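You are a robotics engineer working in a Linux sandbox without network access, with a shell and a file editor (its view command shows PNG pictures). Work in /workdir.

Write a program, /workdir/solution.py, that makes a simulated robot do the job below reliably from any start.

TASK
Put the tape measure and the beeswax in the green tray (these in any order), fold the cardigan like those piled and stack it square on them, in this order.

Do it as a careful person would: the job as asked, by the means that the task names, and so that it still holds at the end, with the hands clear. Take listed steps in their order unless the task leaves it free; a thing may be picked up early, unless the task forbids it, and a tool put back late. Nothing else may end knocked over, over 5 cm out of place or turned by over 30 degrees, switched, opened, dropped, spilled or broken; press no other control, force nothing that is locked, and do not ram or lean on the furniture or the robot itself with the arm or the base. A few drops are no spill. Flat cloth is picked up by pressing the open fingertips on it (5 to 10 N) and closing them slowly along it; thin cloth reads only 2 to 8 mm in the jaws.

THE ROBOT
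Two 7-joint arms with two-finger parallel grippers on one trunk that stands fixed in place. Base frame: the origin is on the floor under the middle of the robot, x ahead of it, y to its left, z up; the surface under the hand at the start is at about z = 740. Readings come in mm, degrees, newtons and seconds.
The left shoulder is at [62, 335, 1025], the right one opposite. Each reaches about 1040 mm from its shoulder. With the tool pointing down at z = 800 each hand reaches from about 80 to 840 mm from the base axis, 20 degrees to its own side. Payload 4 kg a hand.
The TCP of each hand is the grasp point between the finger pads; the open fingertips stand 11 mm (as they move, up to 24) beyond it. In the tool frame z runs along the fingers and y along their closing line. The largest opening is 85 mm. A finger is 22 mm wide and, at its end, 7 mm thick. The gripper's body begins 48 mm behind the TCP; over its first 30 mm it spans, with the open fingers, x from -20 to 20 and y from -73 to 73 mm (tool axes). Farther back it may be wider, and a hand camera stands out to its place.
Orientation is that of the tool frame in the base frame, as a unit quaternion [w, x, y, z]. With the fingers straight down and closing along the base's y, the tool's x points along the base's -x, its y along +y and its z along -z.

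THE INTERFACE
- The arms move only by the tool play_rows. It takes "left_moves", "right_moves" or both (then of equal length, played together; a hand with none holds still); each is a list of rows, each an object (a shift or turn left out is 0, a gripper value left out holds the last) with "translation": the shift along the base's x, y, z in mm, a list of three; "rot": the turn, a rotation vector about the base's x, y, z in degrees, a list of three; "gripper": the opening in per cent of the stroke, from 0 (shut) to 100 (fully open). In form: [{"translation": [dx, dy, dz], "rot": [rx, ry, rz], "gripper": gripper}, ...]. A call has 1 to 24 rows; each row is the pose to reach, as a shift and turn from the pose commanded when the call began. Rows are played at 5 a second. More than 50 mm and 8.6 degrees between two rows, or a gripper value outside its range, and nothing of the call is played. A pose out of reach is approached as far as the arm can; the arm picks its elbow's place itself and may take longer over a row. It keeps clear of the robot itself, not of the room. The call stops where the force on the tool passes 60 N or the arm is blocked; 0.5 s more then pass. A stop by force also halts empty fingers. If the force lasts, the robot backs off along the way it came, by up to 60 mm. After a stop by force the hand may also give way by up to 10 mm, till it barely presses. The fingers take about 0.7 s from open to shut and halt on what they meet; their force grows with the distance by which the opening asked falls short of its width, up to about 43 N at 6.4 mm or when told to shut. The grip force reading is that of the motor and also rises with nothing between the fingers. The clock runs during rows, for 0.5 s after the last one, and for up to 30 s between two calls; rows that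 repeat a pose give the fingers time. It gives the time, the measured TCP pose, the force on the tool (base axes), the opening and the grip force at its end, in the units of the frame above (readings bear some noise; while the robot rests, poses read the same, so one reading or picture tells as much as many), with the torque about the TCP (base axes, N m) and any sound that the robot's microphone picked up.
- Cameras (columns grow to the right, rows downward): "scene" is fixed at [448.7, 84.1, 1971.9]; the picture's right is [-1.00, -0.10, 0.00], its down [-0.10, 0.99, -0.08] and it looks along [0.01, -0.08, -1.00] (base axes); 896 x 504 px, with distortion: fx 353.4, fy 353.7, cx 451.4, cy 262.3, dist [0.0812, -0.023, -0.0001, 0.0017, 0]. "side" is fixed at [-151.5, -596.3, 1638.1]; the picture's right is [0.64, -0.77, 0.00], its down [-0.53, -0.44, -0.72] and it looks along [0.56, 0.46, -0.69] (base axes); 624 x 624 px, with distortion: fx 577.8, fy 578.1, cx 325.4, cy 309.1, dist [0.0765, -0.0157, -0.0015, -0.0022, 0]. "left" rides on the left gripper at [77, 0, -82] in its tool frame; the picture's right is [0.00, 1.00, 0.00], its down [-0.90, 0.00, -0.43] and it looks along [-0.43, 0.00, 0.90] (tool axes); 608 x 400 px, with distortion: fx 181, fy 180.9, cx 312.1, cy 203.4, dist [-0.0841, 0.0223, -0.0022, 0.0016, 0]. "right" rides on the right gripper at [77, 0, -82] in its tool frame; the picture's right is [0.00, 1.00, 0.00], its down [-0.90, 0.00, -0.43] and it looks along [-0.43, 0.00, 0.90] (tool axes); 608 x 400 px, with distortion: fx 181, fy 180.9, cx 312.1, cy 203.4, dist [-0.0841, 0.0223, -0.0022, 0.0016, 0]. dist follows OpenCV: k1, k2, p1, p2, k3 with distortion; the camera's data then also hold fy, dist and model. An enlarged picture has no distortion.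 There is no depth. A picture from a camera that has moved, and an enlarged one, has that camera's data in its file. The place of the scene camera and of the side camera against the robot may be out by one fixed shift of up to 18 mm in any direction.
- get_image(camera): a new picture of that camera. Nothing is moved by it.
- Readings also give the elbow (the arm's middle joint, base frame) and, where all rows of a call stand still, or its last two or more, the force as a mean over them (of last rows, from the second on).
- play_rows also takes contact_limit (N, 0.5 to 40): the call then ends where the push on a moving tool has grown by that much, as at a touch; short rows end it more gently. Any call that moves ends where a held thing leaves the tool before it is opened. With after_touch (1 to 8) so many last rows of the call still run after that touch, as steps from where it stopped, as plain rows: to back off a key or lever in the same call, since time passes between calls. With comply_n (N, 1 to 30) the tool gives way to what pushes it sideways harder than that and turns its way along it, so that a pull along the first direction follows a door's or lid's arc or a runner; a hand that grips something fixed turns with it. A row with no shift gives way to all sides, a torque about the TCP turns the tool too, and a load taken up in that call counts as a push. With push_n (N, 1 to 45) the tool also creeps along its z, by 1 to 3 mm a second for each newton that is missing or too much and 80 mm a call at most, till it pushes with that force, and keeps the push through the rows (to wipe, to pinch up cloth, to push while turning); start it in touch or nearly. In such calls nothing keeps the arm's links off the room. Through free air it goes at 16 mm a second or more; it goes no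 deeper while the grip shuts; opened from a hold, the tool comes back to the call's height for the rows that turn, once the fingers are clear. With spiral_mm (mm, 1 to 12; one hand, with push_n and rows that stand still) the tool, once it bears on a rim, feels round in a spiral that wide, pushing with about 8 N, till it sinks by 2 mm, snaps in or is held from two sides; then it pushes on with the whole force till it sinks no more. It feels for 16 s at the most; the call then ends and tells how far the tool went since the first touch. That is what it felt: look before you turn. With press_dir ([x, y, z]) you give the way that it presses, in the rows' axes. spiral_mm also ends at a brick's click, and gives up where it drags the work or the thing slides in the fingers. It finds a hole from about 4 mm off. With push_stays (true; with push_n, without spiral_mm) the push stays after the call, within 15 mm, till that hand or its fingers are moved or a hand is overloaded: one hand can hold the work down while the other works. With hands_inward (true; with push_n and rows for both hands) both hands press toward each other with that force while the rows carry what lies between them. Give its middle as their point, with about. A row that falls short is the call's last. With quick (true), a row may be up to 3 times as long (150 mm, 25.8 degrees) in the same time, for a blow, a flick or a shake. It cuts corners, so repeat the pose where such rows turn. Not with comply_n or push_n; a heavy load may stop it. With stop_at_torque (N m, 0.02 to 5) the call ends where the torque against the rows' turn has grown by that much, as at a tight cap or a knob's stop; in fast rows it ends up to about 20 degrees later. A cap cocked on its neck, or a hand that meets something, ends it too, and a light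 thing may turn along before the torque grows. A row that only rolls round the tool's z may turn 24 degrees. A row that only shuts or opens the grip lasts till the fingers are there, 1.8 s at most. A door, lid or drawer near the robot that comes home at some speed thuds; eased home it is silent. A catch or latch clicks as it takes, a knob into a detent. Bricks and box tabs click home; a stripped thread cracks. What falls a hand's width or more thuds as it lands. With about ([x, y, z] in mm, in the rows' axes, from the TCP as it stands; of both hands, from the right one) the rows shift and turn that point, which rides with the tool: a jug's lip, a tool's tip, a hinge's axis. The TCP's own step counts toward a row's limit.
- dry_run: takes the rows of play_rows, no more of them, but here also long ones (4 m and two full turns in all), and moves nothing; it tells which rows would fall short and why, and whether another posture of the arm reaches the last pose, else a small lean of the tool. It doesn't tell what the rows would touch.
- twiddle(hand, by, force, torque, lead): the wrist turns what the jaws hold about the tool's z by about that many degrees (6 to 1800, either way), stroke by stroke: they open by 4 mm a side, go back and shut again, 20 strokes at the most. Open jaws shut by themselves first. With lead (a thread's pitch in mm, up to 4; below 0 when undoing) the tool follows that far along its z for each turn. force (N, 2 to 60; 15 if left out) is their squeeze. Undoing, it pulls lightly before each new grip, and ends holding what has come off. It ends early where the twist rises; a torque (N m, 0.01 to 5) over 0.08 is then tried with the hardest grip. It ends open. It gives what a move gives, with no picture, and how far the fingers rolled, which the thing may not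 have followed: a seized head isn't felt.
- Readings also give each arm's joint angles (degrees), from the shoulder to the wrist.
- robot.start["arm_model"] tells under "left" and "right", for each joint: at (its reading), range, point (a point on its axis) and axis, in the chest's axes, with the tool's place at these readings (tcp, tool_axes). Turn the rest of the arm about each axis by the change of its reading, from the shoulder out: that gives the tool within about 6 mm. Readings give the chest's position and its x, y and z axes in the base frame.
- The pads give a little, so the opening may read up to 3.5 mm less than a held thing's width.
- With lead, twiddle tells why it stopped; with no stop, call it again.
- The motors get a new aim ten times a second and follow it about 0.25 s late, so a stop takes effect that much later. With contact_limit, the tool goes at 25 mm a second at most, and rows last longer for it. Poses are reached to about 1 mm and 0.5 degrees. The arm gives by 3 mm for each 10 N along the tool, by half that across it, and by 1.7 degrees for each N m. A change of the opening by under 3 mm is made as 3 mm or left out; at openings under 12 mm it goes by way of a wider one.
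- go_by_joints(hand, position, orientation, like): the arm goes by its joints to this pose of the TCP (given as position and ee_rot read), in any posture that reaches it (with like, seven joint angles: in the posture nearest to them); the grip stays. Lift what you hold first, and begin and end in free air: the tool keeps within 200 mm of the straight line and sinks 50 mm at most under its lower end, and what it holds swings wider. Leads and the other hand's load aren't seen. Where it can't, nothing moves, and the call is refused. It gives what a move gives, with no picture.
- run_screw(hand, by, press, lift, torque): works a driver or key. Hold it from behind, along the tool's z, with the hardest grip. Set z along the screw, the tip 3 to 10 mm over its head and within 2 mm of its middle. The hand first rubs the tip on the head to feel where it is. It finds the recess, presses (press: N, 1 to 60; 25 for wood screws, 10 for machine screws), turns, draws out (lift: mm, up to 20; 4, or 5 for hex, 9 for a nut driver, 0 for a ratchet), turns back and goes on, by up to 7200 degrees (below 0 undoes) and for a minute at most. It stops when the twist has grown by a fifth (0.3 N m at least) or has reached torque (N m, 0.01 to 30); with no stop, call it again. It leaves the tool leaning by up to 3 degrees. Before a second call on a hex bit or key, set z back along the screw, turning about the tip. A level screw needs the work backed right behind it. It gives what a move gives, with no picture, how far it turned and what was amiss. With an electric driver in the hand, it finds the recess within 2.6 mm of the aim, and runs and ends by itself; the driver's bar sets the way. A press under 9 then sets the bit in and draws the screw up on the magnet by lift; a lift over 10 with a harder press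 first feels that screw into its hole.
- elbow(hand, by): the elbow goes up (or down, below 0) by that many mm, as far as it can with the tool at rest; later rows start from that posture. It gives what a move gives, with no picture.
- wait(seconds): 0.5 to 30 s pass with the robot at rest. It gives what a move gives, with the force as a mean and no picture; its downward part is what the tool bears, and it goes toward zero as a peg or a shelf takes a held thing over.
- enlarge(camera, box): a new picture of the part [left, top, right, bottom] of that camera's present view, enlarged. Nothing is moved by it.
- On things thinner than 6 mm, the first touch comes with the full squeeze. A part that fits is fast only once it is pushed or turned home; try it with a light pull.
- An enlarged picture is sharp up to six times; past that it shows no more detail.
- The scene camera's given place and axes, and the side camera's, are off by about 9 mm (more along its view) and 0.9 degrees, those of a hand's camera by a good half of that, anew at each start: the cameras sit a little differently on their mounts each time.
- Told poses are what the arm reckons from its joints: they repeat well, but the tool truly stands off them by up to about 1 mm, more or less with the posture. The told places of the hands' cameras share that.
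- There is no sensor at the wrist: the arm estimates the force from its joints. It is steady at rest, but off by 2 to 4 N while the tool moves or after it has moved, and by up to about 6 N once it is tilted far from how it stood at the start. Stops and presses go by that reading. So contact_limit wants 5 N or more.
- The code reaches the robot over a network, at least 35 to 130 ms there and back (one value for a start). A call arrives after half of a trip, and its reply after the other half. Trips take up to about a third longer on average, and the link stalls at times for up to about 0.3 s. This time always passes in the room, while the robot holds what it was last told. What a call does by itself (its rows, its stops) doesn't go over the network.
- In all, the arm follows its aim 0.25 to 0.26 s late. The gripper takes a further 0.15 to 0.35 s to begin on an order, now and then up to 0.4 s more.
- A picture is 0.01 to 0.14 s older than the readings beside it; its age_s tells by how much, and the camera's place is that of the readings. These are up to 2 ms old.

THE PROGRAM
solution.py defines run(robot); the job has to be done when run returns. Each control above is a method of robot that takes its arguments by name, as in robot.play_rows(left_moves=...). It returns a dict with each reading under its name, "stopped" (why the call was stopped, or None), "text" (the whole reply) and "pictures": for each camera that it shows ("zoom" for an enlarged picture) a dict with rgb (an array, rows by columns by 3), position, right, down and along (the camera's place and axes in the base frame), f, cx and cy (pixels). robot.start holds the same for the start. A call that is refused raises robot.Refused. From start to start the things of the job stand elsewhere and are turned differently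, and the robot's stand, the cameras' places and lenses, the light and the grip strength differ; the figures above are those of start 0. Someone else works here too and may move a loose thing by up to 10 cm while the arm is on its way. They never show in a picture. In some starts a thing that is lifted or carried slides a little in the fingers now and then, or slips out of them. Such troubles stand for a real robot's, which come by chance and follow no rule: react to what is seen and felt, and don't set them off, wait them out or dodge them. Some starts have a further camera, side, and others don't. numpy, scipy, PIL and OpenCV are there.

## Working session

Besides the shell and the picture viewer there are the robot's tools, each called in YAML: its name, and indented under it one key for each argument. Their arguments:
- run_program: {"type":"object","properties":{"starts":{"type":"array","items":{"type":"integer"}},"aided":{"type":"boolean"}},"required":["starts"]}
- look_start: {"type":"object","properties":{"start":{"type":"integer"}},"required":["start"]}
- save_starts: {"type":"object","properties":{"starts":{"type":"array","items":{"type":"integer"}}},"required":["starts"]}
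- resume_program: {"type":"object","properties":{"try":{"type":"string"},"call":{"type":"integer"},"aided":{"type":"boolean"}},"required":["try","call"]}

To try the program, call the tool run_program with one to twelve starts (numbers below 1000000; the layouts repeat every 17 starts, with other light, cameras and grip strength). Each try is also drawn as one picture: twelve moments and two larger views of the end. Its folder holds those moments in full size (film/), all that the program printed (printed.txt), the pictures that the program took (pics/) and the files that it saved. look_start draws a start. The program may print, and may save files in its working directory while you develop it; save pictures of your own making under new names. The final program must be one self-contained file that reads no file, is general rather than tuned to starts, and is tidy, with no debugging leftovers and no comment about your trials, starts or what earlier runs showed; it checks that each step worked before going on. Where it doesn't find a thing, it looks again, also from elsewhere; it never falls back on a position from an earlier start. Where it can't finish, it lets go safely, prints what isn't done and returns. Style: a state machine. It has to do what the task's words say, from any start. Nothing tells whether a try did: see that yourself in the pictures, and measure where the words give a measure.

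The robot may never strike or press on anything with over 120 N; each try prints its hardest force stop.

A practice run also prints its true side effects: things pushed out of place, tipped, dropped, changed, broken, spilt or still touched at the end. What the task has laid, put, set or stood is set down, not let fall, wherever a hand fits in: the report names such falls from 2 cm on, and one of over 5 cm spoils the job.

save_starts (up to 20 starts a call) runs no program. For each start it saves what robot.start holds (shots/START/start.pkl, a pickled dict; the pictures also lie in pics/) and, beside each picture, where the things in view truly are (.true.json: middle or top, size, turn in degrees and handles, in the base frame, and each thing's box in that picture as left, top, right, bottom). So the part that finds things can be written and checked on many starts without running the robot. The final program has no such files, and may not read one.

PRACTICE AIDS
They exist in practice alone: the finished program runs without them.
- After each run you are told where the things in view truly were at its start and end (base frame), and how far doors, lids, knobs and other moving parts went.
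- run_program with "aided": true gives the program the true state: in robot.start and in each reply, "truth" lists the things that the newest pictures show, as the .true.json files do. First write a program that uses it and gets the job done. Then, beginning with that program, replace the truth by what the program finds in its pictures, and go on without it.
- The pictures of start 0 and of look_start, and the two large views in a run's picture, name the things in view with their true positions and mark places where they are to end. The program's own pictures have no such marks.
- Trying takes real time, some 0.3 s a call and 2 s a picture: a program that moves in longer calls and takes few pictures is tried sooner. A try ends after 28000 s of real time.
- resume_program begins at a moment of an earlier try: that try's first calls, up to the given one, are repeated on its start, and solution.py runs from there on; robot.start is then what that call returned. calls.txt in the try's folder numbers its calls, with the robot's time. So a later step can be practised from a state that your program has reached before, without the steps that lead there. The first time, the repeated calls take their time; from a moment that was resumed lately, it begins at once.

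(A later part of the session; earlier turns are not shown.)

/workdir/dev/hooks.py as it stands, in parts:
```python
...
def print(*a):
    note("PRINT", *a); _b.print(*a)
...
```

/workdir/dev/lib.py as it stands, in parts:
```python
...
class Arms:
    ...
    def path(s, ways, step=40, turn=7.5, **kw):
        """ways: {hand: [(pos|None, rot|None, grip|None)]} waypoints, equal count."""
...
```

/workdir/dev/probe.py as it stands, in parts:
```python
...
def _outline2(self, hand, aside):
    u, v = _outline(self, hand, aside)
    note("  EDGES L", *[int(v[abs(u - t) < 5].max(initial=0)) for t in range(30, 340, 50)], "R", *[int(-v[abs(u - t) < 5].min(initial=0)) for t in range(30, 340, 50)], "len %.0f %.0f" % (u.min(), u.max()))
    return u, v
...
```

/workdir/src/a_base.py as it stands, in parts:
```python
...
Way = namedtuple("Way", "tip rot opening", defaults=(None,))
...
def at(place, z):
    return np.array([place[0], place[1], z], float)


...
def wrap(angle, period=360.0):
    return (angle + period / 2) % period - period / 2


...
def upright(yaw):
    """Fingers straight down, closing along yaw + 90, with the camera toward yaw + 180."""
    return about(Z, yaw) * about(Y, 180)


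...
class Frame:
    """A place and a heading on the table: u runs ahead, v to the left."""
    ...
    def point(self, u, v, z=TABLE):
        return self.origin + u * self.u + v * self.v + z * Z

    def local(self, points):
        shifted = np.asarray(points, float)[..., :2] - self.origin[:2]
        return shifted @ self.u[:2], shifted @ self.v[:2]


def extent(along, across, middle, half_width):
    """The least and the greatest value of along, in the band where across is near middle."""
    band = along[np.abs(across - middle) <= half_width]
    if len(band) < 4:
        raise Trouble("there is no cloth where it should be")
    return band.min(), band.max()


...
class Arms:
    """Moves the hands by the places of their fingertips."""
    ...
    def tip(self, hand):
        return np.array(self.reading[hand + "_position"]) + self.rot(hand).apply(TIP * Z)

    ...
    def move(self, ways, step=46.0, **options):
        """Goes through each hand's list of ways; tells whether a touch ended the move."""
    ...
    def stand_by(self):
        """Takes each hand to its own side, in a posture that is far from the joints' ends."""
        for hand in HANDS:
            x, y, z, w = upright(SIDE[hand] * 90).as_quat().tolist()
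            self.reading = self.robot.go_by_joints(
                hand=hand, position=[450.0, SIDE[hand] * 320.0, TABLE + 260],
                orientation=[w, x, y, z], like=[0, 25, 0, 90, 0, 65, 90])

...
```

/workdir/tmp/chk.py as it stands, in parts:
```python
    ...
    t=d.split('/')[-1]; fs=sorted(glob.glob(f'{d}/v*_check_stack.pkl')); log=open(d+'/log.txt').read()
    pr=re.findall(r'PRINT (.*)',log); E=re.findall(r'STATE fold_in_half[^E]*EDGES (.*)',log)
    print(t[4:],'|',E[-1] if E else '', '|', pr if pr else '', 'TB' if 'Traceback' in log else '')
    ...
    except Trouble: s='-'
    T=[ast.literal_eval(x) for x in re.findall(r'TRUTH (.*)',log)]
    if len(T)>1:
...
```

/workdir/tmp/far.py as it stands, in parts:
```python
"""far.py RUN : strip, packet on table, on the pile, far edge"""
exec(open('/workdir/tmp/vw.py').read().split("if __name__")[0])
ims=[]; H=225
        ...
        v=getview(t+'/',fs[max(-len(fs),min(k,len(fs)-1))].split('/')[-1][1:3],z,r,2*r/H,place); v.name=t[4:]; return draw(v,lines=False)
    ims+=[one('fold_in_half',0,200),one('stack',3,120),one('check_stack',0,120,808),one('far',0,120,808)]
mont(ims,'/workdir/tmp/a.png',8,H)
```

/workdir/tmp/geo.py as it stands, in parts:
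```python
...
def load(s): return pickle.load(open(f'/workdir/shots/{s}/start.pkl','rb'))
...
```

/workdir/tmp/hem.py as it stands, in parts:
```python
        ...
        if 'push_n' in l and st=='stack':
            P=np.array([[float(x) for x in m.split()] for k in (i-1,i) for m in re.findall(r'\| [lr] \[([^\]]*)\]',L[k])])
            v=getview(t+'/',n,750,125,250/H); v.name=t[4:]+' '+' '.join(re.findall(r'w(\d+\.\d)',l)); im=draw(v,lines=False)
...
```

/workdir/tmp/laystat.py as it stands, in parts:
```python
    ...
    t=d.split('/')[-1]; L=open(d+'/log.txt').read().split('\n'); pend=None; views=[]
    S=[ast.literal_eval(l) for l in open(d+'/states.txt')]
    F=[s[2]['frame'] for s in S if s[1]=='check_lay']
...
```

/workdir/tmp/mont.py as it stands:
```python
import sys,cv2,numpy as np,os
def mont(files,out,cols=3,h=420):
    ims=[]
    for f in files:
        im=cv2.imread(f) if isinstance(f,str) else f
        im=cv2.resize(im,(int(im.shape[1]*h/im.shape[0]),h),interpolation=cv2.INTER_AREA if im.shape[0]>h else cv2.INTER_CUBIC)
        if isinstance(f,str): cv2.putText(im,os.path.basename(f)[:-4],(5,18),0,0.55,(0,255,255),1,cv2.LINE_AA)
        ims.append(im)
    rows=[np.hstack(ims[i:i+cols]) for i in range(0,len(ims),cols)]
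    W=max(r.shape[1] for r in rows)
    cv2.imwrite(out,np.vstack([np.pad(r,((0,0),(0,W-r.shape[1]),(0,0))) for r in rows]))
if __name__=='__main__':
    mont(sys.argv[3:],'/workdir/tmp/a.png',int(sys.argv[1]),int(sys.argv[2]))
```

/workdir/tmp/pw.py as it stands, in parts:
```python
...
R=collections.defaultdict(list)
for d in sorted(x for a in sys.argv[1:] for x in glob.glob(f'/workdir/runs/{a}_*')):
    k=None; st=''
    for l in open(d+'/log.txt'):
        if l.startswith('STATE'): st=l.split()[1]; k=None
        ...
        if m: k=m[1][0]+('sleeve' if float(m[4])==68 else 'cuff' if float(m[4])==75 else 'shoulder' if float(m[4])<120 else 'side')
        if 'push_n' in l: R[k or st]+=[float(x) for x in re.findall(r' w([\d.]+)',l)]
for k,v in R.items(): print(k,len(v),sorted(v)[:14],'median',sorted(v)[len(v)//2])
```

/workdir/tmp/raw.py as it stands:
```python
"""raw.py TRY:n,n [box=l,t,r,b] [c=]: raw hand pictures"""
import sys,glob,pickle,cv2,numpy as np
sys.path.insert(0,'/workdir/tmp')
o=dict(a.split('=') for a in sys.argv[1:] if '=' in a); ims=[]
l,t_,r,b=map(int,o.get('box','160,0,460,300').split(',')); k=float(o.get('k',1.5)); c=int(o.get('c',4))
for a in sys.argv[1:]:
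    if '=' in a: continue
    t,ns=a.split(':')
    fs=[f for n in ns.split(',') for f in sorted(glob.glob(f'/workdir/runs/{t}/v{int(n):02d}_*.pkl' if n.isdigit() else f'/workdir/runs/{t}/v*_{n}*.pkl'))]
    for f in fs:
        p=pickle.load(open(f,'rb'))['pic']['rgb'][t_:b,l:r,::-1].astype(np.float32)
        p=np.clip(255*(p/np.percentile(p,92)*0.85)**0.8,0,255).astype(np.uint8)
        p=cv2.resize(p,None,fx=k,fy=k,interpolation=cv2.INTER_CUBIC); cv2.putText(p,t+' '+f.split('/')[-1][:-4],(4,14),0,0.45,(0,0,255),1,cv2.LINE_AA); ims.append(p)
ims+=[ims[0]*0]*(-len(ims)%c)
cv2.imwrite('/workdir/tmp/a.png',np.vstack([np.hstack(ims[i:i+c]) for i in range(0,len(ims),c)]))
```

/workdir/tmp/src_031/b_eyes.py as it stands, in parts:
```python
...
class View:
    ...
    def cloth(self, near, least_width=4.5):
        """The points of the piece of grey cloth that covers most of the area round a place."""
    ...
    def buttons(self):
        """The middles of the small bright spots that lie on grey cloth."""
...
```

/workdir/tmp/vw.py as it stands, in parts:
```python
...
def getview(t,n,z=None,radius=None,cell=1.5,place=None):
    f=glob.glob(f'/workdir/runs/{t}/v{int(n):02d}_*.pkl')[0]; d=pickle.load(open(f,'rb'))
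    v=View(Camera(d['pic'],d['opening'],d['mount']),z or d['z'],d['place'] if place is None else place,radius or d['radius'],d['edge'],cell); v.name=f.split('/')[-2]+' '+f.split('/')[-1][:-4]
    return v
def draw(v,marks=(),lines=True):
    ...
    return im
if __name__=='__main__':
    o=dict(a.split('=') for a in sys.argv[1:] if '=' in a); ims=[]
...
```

View /workdir/tmp/a.png

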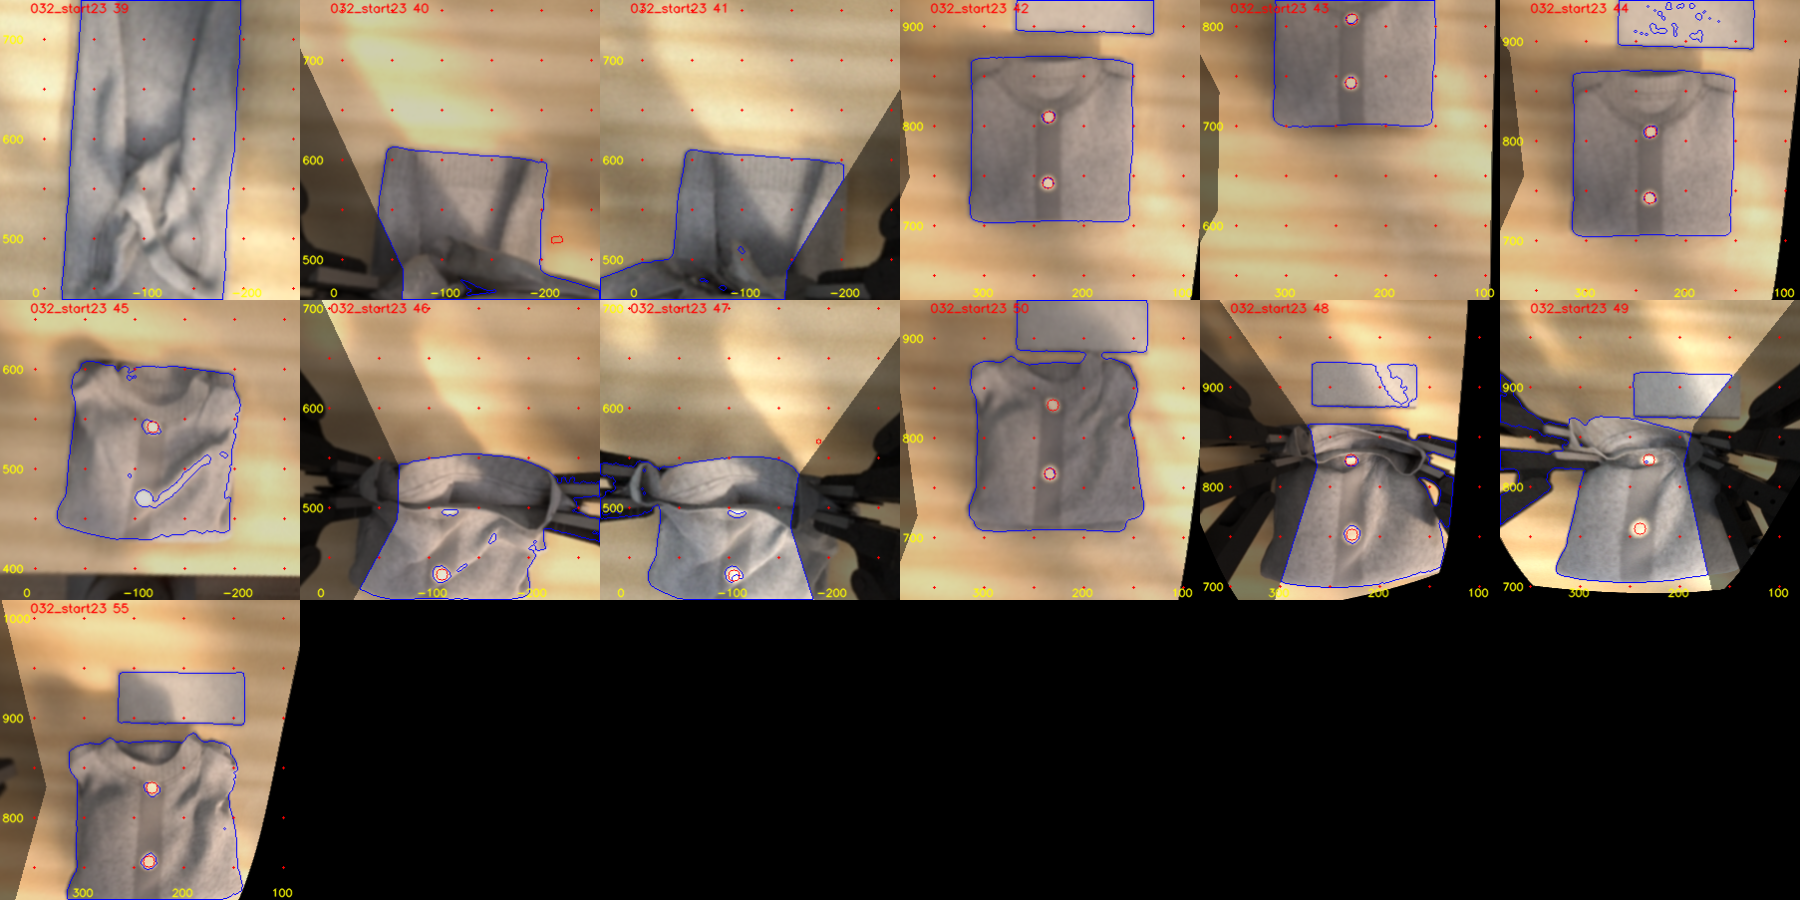

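```bash
cd /workdir; cat > tmp/half.py <<'E'
exec(open('/workdir/tmp/vw.py').read().split("if __name__")[0])
import re
for d in sorted(x for a in sys.argv[1:] for x in glob.glob(f'/workdir/runs/{a}_*')):
    t=d.split('/')[-1]; L=open(d+'/log.txt').read()
    try:
        S=L[L.rindex('STATE fold_in_half'):]; S,R=S[:S.index('STATE stack')],S[S.index('STATE stack'):]
        P=[l for l in S.split('\n') if l.startswith('    play')]
        pos=lambda l:np.array([[float(x) for x in m.split()] for m in re.findall(r'\| [lr] \[([^\]]*)\]',l)])
        w=lambda l:[float(x) for x in re.findall(r' w([\d.]+)',l)]
        pin=[l for l in P if 'push_n' in l][-1]; last=P[-3]
        n=re.findall(r'view v(\d+)_stack',R)[3]; v=getview(t+'/',n,765); b=v.buttons(); c=pos(last).mean(0)
        v=getview(t+'/',n,745); f=Frame(c,0); u,a=f.local(v.cloth(f.point(-50,0),12)); hem=np.mean([extent(u,a,s,6)[1] for s in (-55,55)])
        print(t,'pinch w',w(pin),'last w',w(last),'buttons-hand',np.sort(b[:,0]-c[0]).round(),'hem-hand %.0f near %.0f'%(hem,extent(u,a,0,30)[0]), 'gap %.0f'%(hem-b[:,0].max()+c[0]))
    except Exception as e: print(t,e)
E
python3 tmp/half.py 030 031 032
```

```text
030_start11 pinch w [6.5, 7.7] last w [3.2, 4.1] buttons-hand [-96. -30.] hem-hand 39 near -141 gap 69
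030_start16 pinch w [3.2, 6.4] last w [3.2, 3.2] buttons-hand [-97. -31.] hem-hand 29 near -144 gap 60
030_start18 pinch w [8.0, 3.6] last w [2.8, 3.6] buttons-hand [-96. -31.] hem-hand 36 near -141 gap 67
030_start19 pinch w [5.6, 7.6] last w [3.2, 3.6] buttons-hand [-94. -32.] hem-hand 35 near -144 gap 67
030_start22 pinch w [3.6, 3.6] last w [3.6, 3.2] buttons-hand [-91. -29.] hem-hand 35 near -142 gap 65
030_start23 pinch w [6.4, 8.4] last w [3.5, 4.1] buttons-hand [-97. -36.] hem-hand 35 near -141 gap 71
030_start24 pinch w [5.9, 3.5] last w [3.1, 3.5] buttons-hand [-92. -29.] hem-hand 35 near -145 gap 64
030_start26 pinch w [6.3, 7.6] last w [3.3, 4.0] buttons-hand [-93. -27.] hem-hand 36 near -141 gap 63
030_start31 pinch w [6.6, 5.6] last w [3.5, 4.5] buttons-hand [-91. -33.] hem-hand 34 near -141 gap 67
030_start32 pinch w [6.2, 3.9] last w [2.7, 3.9] buttons-hand [-94. -32.] hem-hand 38 near -145 gap 70
030_start4 pinch w [6.7, 6.0] last w [2.9, 5.3] buttons-hand [-89. -27.] hem-hand 45 near -140 gap 72
030_start8 pinch w [3.6, 6.8] last w [3.6, 6.0] buttons-hand [-91. -32.] hem-hand 35 near -140 gap 67
031_start10 pinch w [5.9, 6.6] last w [3.5, 3.5] buttons-hand [-92. -31.] hem-hand 39 near -138 gap 70
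031_start18 pinch w [3.6, 6.4] last w [3.2, 3.6] buttons-hand [-90. -29.] hem-hand 35 near -133 gap 64
031_start19 pinch w [3.6, 6.8] last w [3.6, 6.0] buttons-hand [-93. -30.] hem-hand 31 near -142 gap 61
031_start20 pinch w [7.6, 7.2] last w [3.6, 4.4] buttons-hand [-92. -30.] hem-hand 33 near -138 gap 63
031_start22 pinch w [3.2, 7.6] last w [3.2, 4.0] buttons-hand [-94. -30.] hem-hand 34 near -146 gap 64
031_start23 pinch w [3.5, 4.3] last w [3.2, 3.5] buttons-hand [-94. -31.] hem-hand 35 near -142 gap 66
031_start24 pinch w [6.2, 3.5] last w [2.7, 3.5] buttons-hand [-102.  -35.] hem-hand 35 near -145 gap 71
031_start26 pinch w [4.0, 8.2] last w [3.6, 4.0] buttons-hand [-95. -33.] hem-hand 39 near -137 gap 72
031_start32 pinch w [3.9, 4.7] last w [3.9, 3.9] buttons-hand [-106.  -35.] hem-hand 36 near -148 gap 70
031_start33 pinch w [3.7, 3.9] last w [3.7, 3.7] buttons-hand [-87. -27.] hem-hand 36 near -143 gap 62
031_start4 pinch w [3.1] last w [2.9, 4.1] buttons-hand [-70.  -7.] hem-hand 64 near -114 gap 71
031_start8 pinch w [6.0, 7.1] last w [3.2, 4.1] buttons-hand [-94. -32.] hem-hand 28 near -142 gap 59
032_start10 pinch w [2.8, 3.5] last w [2.8, 3.5] buttons-hand [-89. -26.] hem-hand 39 near -138 gap 65
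032_start18 pinch w [6.0, 4.3] last w [3.6, 4.1] buttons-hand [-91. -28.] hem-hand 47 near -134 gap 75
032_start19 pinch w [6.4, 6.8] last w [5.6, 6.0] buttons-hand [-96. -30.] hem-hand 40 near -143 gap 69
032_start20 pinch w [3.6, 4.8] last w [3.2, 4.0] buttons-hand [-100.  -33.] hem-hand 39 near -138 gap 72
032_start22 pinch w [3.2, 6.8] last w [2.9, 4.3] buttons-hand [-83. -21.] hem-hand 44 near -135 gap 66
032_start23 pinch w [6.7, 7.2] last w [3.2, 6.4] buttons-hand [-27.] hem-hand 37 near -140 gap 64
032_start24 pinch w [3.5, 5.5] last w [3.5, 3.1] buttons-hand [-93. -31.] hem-hand 40 near -140 gap 71
032_start28 pinch w [6.8, 6.1] last w [3.0, 4.2] buttons-hand [-89. -27.] hem-hand 49 near -138 gap 75
032_start29 pinch w [3.7, 3.7] last w [3.7, 3.7] buttons-hand [-89. -26.] hem-hand 42 near -135 gap 68
032_start33 pinch w [5.3, 7.1] last w [3.7, 3.7] buttons-hand [-93. -30.] hem-hand 43 near -142 gap 74
032_start4 pinch w [3.1, 6.0] last w [3.1, 3.6] buttons-hand [-98. -37.] hem-hand 39 near -141 gap 76
032_start8 pinch w [4.1, 6.8] last w [3.6, 4.1] buttons-hand [-96. -32.] hem-hand 42 near -138 gap 74
```

```bash
cd /workdir; cat > tmp/end2.py <<'E'
"""end2.py RUN : top, side and front of the end"""
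exec(open('/workdir/tmp/vw.py').read().split("if __name__")[0])
import os
ims=[]; H=300
for d in sorted(x for a in sys.argv[1:] for x in glob.glob(f'/workdir/runs/{a}*')):
    t=d.split('/')[-1]; fs=sorted(glob.glob(f'{d}/v*_check_stack.pkl'))
    if not fs or not os.path.exists(d+'/end_side.png'): continue
    v=getview(t+'/',fs[-1].split('/')[-1][1:3],808,120,240/H); v.name=t
    p=pickle.load(open(d+'/end_left.pkl','rb'))['rgb'][:,:,::-1]
    b=lambda im:np.clip(255*(im/np.percentile(im,95)*0.85)**0.85,0,255).astype(np.uint8)
    ims+=[draw(v,lines=False),b(cv2.resize(cv2.imread(d+'/end_side.png'),(H,H),interpolation=cv2.INTER_AREA)),b(cv2.resize(np.ascontiguousarray(p[0:200,212:412]),(H,H),interpolation=cv2.INTER_CUBIC))]
mont(ims,'/workdir/tmp/a.png',6,H)
E
python3 tmp/end2.py 032
```

```text
(no output)
```

View /workdir/tmp/a.png

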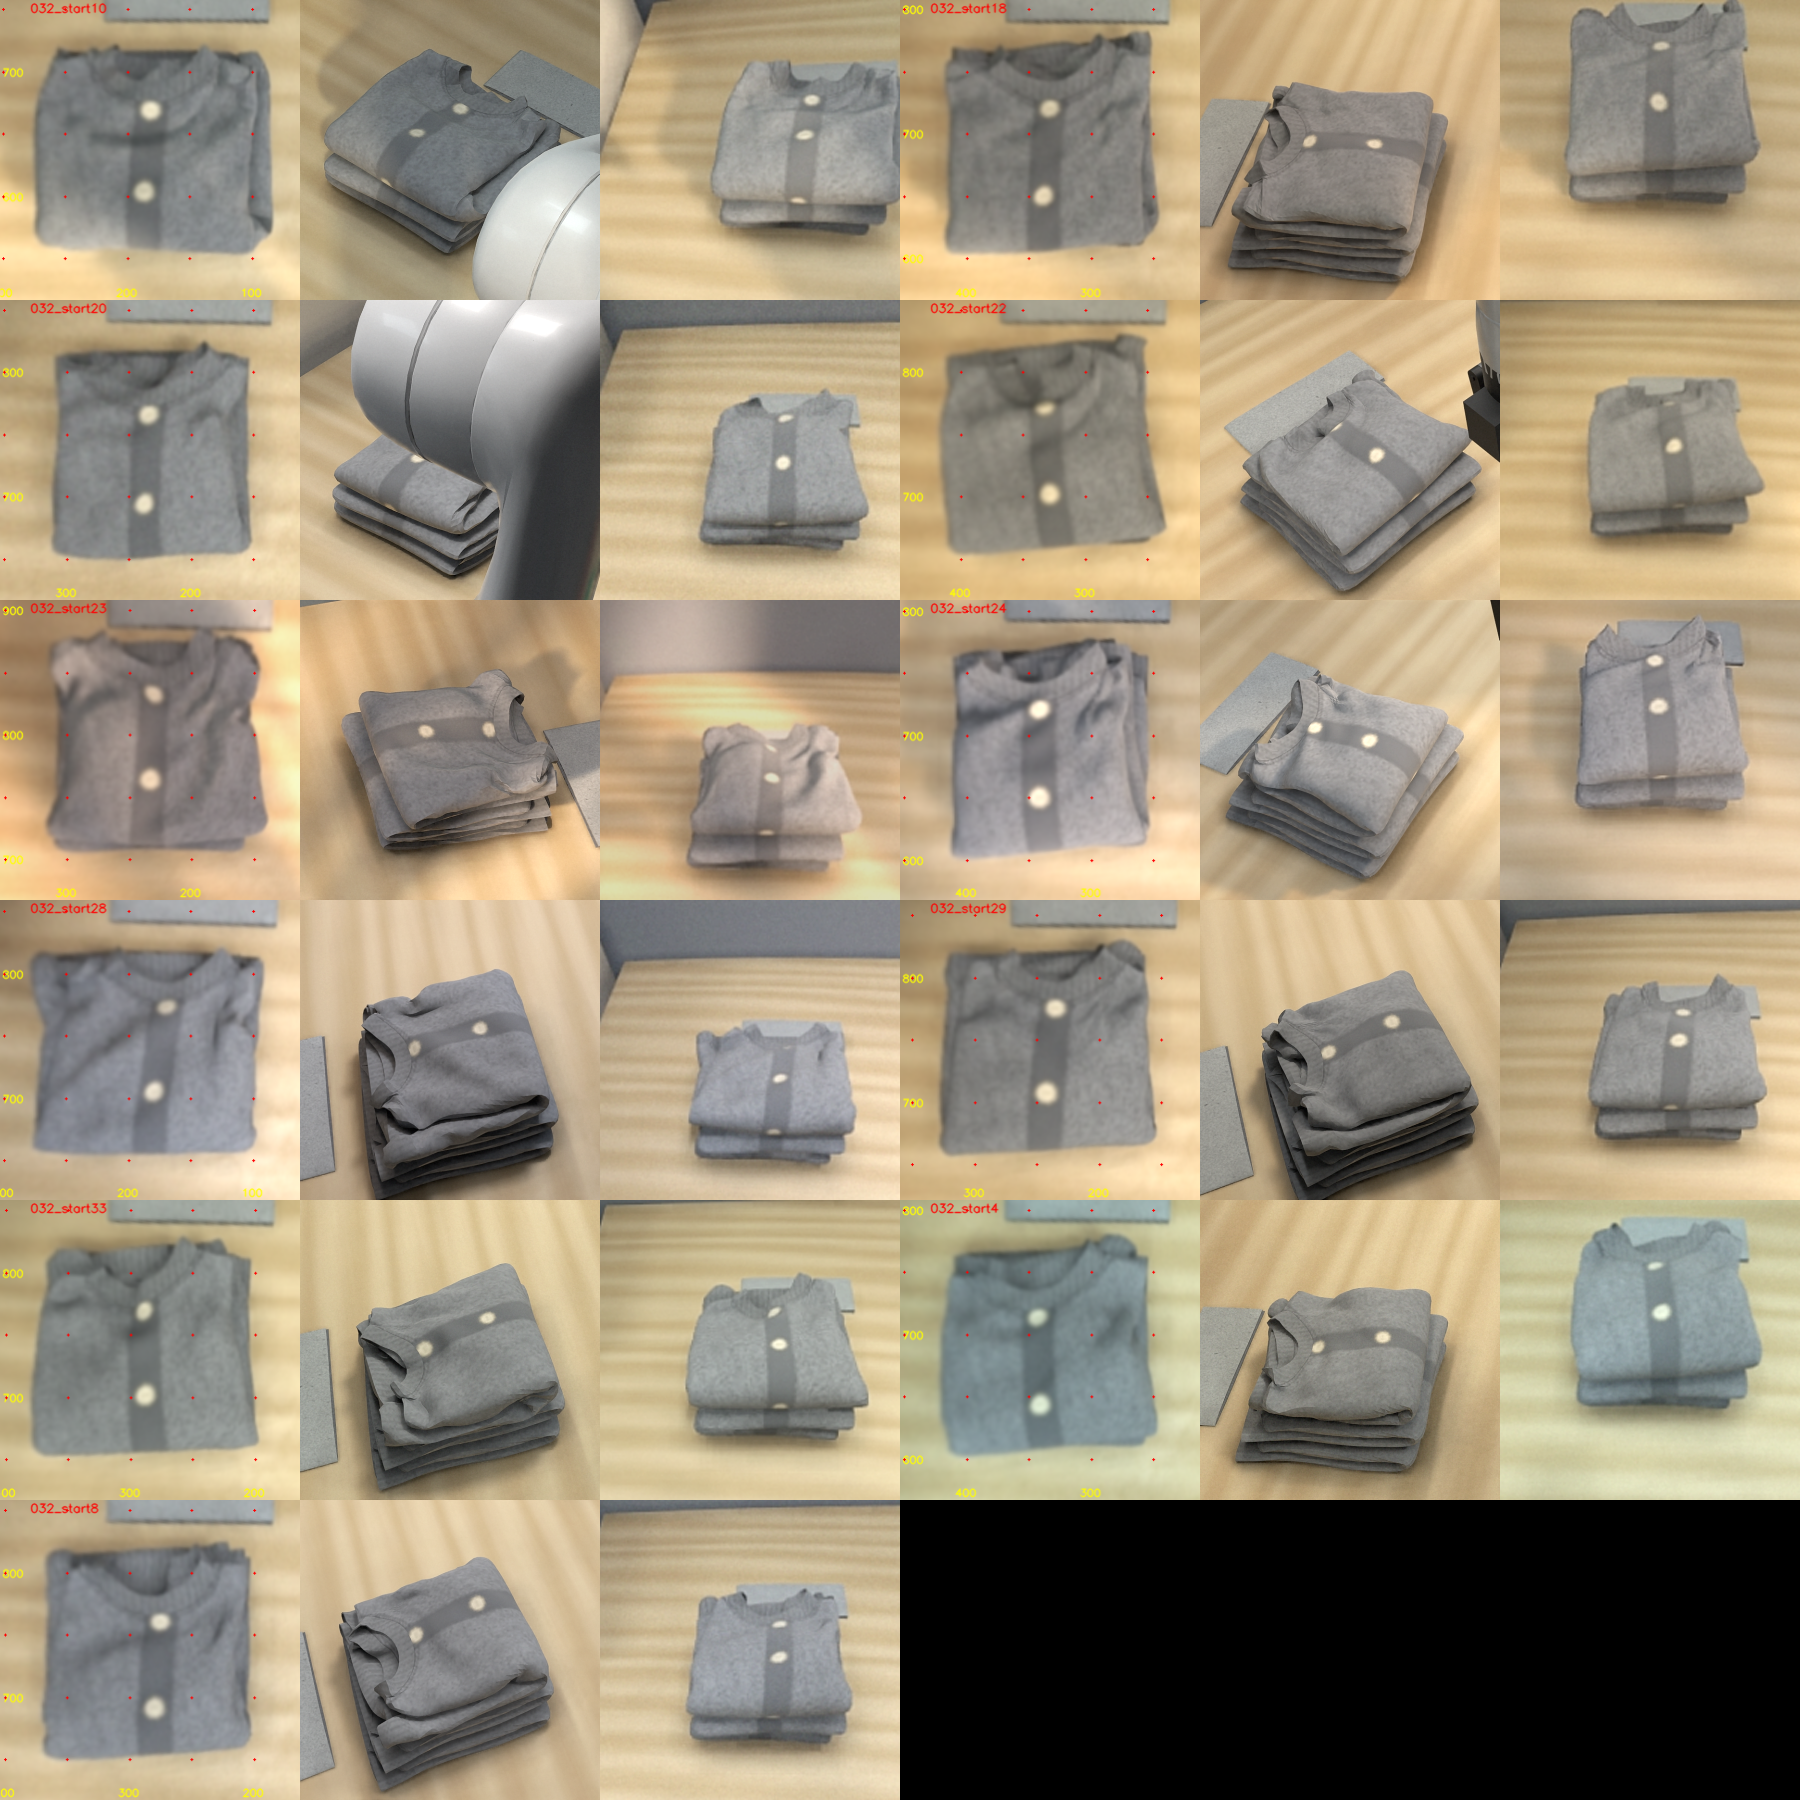

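```bash
cd /workdir; python3 - <<'E'
import json,glob
for s in (0,3,5):
    seen=set()
    for f in sorted(glob.glob(f'shots/{s}/pics/*.true.json')):
        d=json.load(open(f)); d=d if isinstance(d,list) else d.get('things',d)
        for t in d:
            k=(t['name'],str(t.get('centre')))
            if k not in seen: seen.add(k); print(s,{a:b for a,b in t.items() if a not in('own_corners',)})
E
ls dev
```

```text
0 {'name': 'tape measure', 'centre': [284.0, -422.0, 751.0], 'size': [52.0, 52.0, 22.0], 'yaw': 179.0, 'tilt': 0, 'foot_top_z': [740.0, 761.0], 'box': [8, 37, 74, 92]}
0 {'name': 'green tray', 'top': [611.0, -452.0, 745.0], 'size': [98.0, 148.0], 'yaw': 8.0}
0 {'name': 'beeswax', 'centre': [345.0, -347.0, 750.0], 'size': [38.0, 44.0, 20.0], 'yaw': 96.0, 'tilt': 0, 'foot_top_z': [740.0, 760.0], 'box': [95, 100, 125, 124]}
0 {'name': 'grey cardigan', 'centre': [474.0, -90.0, 742.0], 'corners': [[357.0, 259.0, 742.0], [389.0, -448.0, 742.0], [570.0, -333.0, 741.0], [547.0, 160.0, 741.0]], 'top_z': 750.0, 'lies_open': 1.0, 'neck': [657.0, -82.0, 742.0], 'box': [71, 71, 420, 241]}
0 {'name': 'folded cardigan', 'centre': [640.0, 234.0, 778.0], 'size': [184.0, 183.0, 26.0], 'yaw': -89.0, 'tilt': 0, 'foot_top_z': [766.0, 791.0], 'box': [342, 207, 423, 265]}
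0 {'name': 'folded cardigan', 'centre': [646.0, 242.0, 753.0], 'size': [184.0, 183.0, 26.0], 'yaw': -91.0, 'tilt': 0, 'foot_top_z': [739.0, 767.0], 'box': [341, 203, 418, 258]}
0 {'name': 'green tray', 'centre': [611.0, -452.0, 752.0], 'size': [110.0, 160.0, 25.0], 'yaw': 8.0, 'tilt': 0, 'foot_top_z': [740.0, 765.0], 'box': [79, 201, 157, 246]}
3 {'name': 'tape measure', 'centre': [438.0, -428.0, 751.0], 'size': [52.0, 52.0, 22.0], 'yaw': -63.0, 'tilt': 0, 'foot_top_z': [740.0, 761.0], 'box': [68, 146, 100, 168]}
3 {'name': 'green tray', 'top': [734.0, -451.0, 745.0], 'size': [98.0, 148.0], 'yaw': -16.0}
3 {'name': 'beeswax', 'centre': [446.0, -312.0, 750.0], 'size': [38.0, 44.0, 20.0], 'yaw': 94.0, 'tilt': 0, 'foot_top_z': [740.0, 760.0], 'box': [118, 151, 141, 170]}
3 {'name': 'grey cardigan', 'centre': [574.0, -90.0, 742.0], 'corners': [[463.0, 261.0, 742.0], [483.0, -447.0, 742.0], [666.0, -335.0, 741.0], [652.0, 159.0, 741.0]], 'top_z': 750.0, 'lies_open': 1.0, 'neck': [757.0, -85.0, 742.0], 'box': [86, 132, 365, 259]}
3 {'name': 'green tray', 'centre': [734.0, -451.0, 752.0], 'size': [110.0, 160.0, 25.0], 'yaw': -16.0, 'tilt': 0, 'foot_top_z': [740.0, 765.0], 'box': [95, 229, 156, 269]}
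5 {'name': 'tape measure', 'centre': [419.0, -336.0, 751.0], 'size': [52.0, 52.0, 22.0], 'yaw': 21.0, 'tilt': 0, 'foot_top_z': [740.0, 761.0], 'box': [-80, 98, 18, 147]}
5 {'name': 'green tray', 'top': [728.0, -329.0, 745.0], 'size': [98.0, 148.0], 'yaw': 1.0}
5 {'name': 'beeswax', 'centre': [409.0, -220.0, 750.0], 'size': [38.0, 44.0, 20.0], 'yaw': 109.0, 'tilt': 0, 'foot_top_z': [740.0, 760.0], 'box': [34, 107, 79, 134]}
5 {'name': 'grey cardigan', 'centre': [574.0, 9.0, 742.0], 'corners': [[439.0, 351.0, 742.0], [507.0, -352.0, 742.0], [682.0, -228.0, 741.0], [635.0, 263.0, 741.0]], 'top_z': 750.0, 'lies_open': 1.0, 'neck': [756.0, 27.0, 742.0], 'box': [16, 96, 394, 270]}
5 {'name': 'folded cardigan', 'centre': [740.0, 328.0, 778.0], 'size': [184.0, 183.0, 26.0], 'yaw': -86.0, 'tilt': 0, 'foot_top_z': [766.0, 791.0], 'box': [317, 240, 397, 296]}
5 {'name': 'folded cardigan', 'centre': [743.0, 338.0, 753.0], 'size': [184.0, 183.0, 26.0], 'yaw': -88.0, 'tilt': 0, 'foot_top_z': [739.0, 767.0], 'box': [321, 236, 396, 245]}
cuff.py
e1.py
e10.py
e2.py
e3.py
e4.py
e5.py
e6.py
e7.py
e8.py
e9.py
flip.py
hooks.py
lib.py
pat.py
probe.py
pz.py
snap.py
span.py
var.py
```

```bash
cd /workdir; cat src/a_base.py > solution.py; cat >> solution.py <<'E'


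def run(robot):
    arms = Arms(robot)
    def pile():
        t = [x for x in robot.get_image(camera="left")["truth"] if x["name"] == "folded cardigan"]
        print([(x["centre"], x["yaw"]) for x in t])
        return np.array(max(t, key=lambda x: x["centre"][2])["centre"])
    arms.stand_by()
    arms.move({"left": [Way(np.array([600, 290, 950.0]), upright(90), 0)]})
    c = pile()
    for d, yaw in ((X, 180), (-Y, 90)):
        r = upright(yaw)
        a = at(c - 125 * d, 776)
        arms.move({"left": [Way(a + 100 * Z, r, 0), Way(a, r)]})
        arms.move({"left": [Way(a + 50 * d, r)] * 3}, step=5)
        end = arms.tip("left"); print("tip", end, arms.reading["left_wrist_force"])
        arms.move({"left": [Way(a, r), Way(np.array([600, 290, 950.0]), upright(90))]})
        c = pile(); print("half size", (c - end) @ d - 11)
E
```

```text
(no output)
```

run_program:
  starts: [0]
  aided: true

```text
start 0: the program ran to its end; ended at 27 s after 12 calls; force stops 0; side effects: none; picture: runs/033_start0/film.png
truly, at the start (base frame, mm): tape measure middle [284.0, -422.0, 751.0], turned 179.0 degrees; green tray top [611.0, -452.0, 745.0], turned 8.0 degrees; beeswax middle [345.0, -347.0, 750.0], turned 96.0 degrees; grey cardigan middle [474.0, -90.0, 742.0], its own corners (two of the hem, then the upper outer ends) [[357.0, 258.0, 746.0], [389.0, -447.0, 746.0], [623.0, -248.0, 741.0], [608.0, 80.0, 741.0]], the middle of its top edge [657.0, -82.0, 742.0], 100% lying open; folded cardigan middle [640.0, 234.0, 778.0], turned -89.0 degrees; folded cardigan middle [646.0, 242.0, 753.0], turned -91.0 degrees; green tray middle [611.0, -452.0, 752.0], turned 8.0 degrees
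truly, at the end (base frame, mm): tape measure middle [284.0, -422.0, 751.0], turned 179.0 degrees; green tray top [611.0, -452.0, 745.0], turned 8.0 degrees; beeswax middle [345.0, -347.0, 750.0], turned 96.0 degrees; grey cardigan middle [474.0, -90.0, 742.0], its own corners (two of the hem, then the upper outer ends) [[357.0, 258.0, 746.0], [389.0, -448.0, 746.0], [623.0, -248.0, 741.0], [608.0, 80.0, 741.0]], the middle of its top edge [657.0, -82.0, 742.0], 100% lying open; folded cardigan middle [666.0, 205.0, 778.0], turned -91.0 degrees; folded cardigan middle [649.0, 239.0, 753.0], turned -92.0 degrees; small neck band middle [800.0, 198.0, 742.0], its own corners [[765.0, 118.0, 741.0], [831.0, 118.0, 741.0], [834.0, 119.0, 742.0], [768.0, 118.0, 743.0]], 56% lying open; green tray middle [611.0, -452.0, 752.0], turned 8.0 degrees; orange shorts middle [575.0, -644.0, 782.0], its own corners (two of the hem, then the upper outer ends) [[527.0, -617.0, 741.0], [562.0, -701.0, 741.0], [613.0, -669.0, 744.0], [612.0, -619.0, 741.0]], the middle of its top edge [649.0, -625.0, 742.0], 19% lying open
[([640.0, 234.0, 778.0], -89.0), ([646.0, 242.0, 753.0], -91.0)]
tip [565.24399991 233.699956   776.300044  ] [-1.3, -0.3, 0.0]
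[([667.0, 233.0, 778.0], -89.0), ([649.0, 241.0, 753.0], -91.0)]
half size 90.75600008799972
tip [667.16219066 307.90004395 775.5000879 ] [0.7, 0.8, 0.1]
[([666.0, 205.0, 778.0], -91.0), ([649.0, 239.0, 753.0], -92.0)]
half size 91.90004395099464
```

```bash
cd /workdir; python3 tmp/raw.py 032_start10:laid 032_start18:laid 032_start22:laid 032_start29:laid 032_start4:laid 032_start33:laid box=140,40,480,340 k=1.32; cat > tmp/len.py <<'E'
exec(open('/workdir/tmp/vw.py').read().split("if __name__")[0])
import re,ast
for d in sorted(x for a in sys.argv[1:] for x in glob.glob(f'/workdir/runs/{a}_*')):
    t=d.split('/')[-1]; L=open(d+'/log.txt').read()
    try:
        mem=[ast.literal_eval(l)[2] for l in open(d+'/states.txt') if "'check_stack'" in l[:30]][-1]
        T=[ast.literal_eval(x) for x in re.findall(r'TRUTH (.*)',L)]
        g=[x for x in T if 'neck' in x][0]; p=max((x for x in T if 'size' in x),key=lambda x:x['centre'][2]); f=Frame(p['centre'],wrap(p['yaw'],90))
        goal=Frame(mem['goal'][1],mem['goal'][2]); length=mem['packet'][1][0]
        S=L[L.rindex('STATE stack'):L.rindex('STATE check_stack')]; P=[l for l in S.split('\n') if l.startswith('    play')]
        pos=lambda l:np.array([[float(x) for x in m.split()] for m in re.findall(r'\| [lr] \[([^\]]*)\]',l)])
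        hu=f.local(pos(P[-3]))[0]; cu,cv=f.local(np.array(g['corners'])); o=np.argsort(cu); 
        print(t,'goal err',np.round(f.local(goal.origin)),'%.0f°'%(goal.heading-f.heading),'pre len %.0f'%length,'hands',hu.round(),'near',cu[o[:2]].round(),'far',cu[o[2:]].round(),'len %.0f'%(cu[o[2:]].mean()-cu[o[:2]].mean()),'wid %.0f'%(np.sort(cv)[2:].mean()-np.sort(cv)[:2].mean()),'hand-near %.0f far-hand %.0f'%(hu.mean()-cu[o[:2]].mean(),cu[o[2:]].mean()-hu.mean()),'centre',np.round(f.local(np.array(g['centre']))),'neck %.0f'%f.local(np.array(g['neck']))[0])
    except Exception as e: print(t,repr(e))
E
python3 tmp/len.py 031 032
```

```text
031_start10 goal err [-2. -1.] -0° pre len 178 hands [49. 48.] near [-89. -75.] far [75. 78.] len 158 wid 159 hand-near 130 far-hand 28 centre [-14.  -4.] neck 62
031_start18 goal err [-1. -1.] -1° pre len 171 hands [46. 43.] near [-72. -58.] far [71. 73.] len 137 wid 165 hand-near 110 far-hand 27 centre [4. 3.] neck 79
031_start19 goal err [-3. -1.] -0° pre len 176 hands [  -2. -351.] near [-85. -56.] far [66. 90.] len 148 wid 143 hand-near -106 far-hand 255 centre [-7.  0.] neck 67
031_start20 goal err [-1. -0.] -1° pre len 178 hands [42. 41.] near [-93. -66.] far [63. 74.] len 148 wid 170 hand-near 121 far-hand 28 centre [-14.   1.] neck 59
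031_start22 goal err [-1. -0.] -1° pre len 178 hands [2.] near [-80. -61.] far [81. 82.] len 152 wid 163 hand-near 73 far-hand 80 centre [-5.  4.] neck 79
031_start23 goal err [-1. -0.] -1° pre len 169 hands [41. 40.] near [-72. -55.] far [81. 85.] len 146 wid 185 hand-near 104 far-hand 42 centre [ 1. -0.] neck 82
031_start24 goal err [-1.  1.] -0° pre len 180 hands [53. 52.] near [-79. -72.] far [77. 84.] len 156 wid 159 hand-near 128 far-hand 28 centre [-8.  3.] neck 70
031_start26 goal err [-1.  1.] -2° pre len 178 hands [51. 47.] near [-86. -72.] far [79. 80.] len 158 wid 169 hand-near 128 far-hand 30 centre [-15.   2.] neck 62
031_start32 goal err [-3.  0.] -1° pre len 184 hands [51. 48.] near [-86. -82.] far [76. 79.] len 161 wid 145 hand-near 133 far-hand 28 centre [-12.   6.] neck 68
031_start33 goal err [-2.  1.] -1° pre len 178 hands [49. 47.] near [-82. -70.] far [74. 77.] len 152 wid 155 hand-near 124 far-hand 27 centre [-12.   0.] neck 66
031_start4 goal err [-2.  1.] -1° pre len 178 hands [47. 46.] near [-80. -70.] far [69. 80.] len 150 wid 174 hand-near 122 far-hand 28 centre [-13.   5.] neck 63
031_start8 goal err [-3.  0.] -1° pre len 172 hands [43. 41.] near [-79. -72.] far [56. 74.] len 140 wid 159 hand-near 118 far-hand 23 centre [-20.  16.] neck 72
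032_start10 goal err [-2. -1.] -0° pre len 176 hands [45. 46.] near [-84. -72.] far [76. 85.] len 159 wid 167 hand-near 124 far-hand 35 centre [-10.  -1.] neck 64
032_start18 goal err [-2. -0.] -1° pre len 185 hands [47. 49.] near [-83. -71.] far [80. 95.] len 164 wid 160 hand-near 125 far-hand 39 centre [-6.  2.] neck 67
032_start19 IndexError('list index out of range')
032_start20 goal err [-2. -0.] -1° pre len 177 hands [48. 42.] near [-84. -76.] far [63. 75.] len 149 wid 155 hand-near 125 far-hand 24 centre [-12.   0.] neck 56
032_start22 goal err [-2.  0.] -1° pre len 175 hands [48. 43.] near [-78. -70.] far [81. 82.] len 156 wid 170 hand-near 120 far-hand 36 centre [-8. -0.] neck 54
032_start23 goal err [-1.  0.] -1° pre len 178 hands [49. 46.] near [-68. -65.] far [84. 85.] len 151 wid 166 hand-near 114 far-hand 37 centre [ 1. -2.] neck 87
032_start24 goal err [-1.  1.] -1° pre len 181 hands [50. 48.] near [-83. -77.] far [79. 82.] len 160 wid 146 hand-near 129 far-hand 31 centre [-10.   1.] neck 60
032_start28 goal err [-1.  0.] -2° pre len 178 hands [48. 50.] near [-77. -76.] far [73. 78.] len 153 wid 176 hand-near 126 far-hand 26 centre [-13.  -3.] neck 65
032_start29 goal err [-0.  0.] -1° pre len 177 hands [47. 45.] near [-78. -78.] far [74. 79.] len 154 wid 160 hand-near 124 far-hand 31 centre [-10.   2.] neck 56
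032_start33 goal err [-1.  2.] -1° pre len 182 hands [50. 47.] near [-78. -78.] far [75. 80.] len 156 wid 163 hand-near 127 far-hand 29 centre [-15.   7.] neck 43
032_start4 goal err [-2.  1.] -1° pre len 178 hands [47. 44.] near [-81. -71.] far [77. 85.] len 157 wid 151 hand-near 122 far-hand 35 centre [-9.  5.] neck 65
032_start8 goal err [-1.  0.] 0° pre len 180 hands [45. 45.] near [-80. -76.] far [78. 80.] len 157 wid 162 hand-near 123 far-hand 34 centre [-17.   3.] neck 58
```

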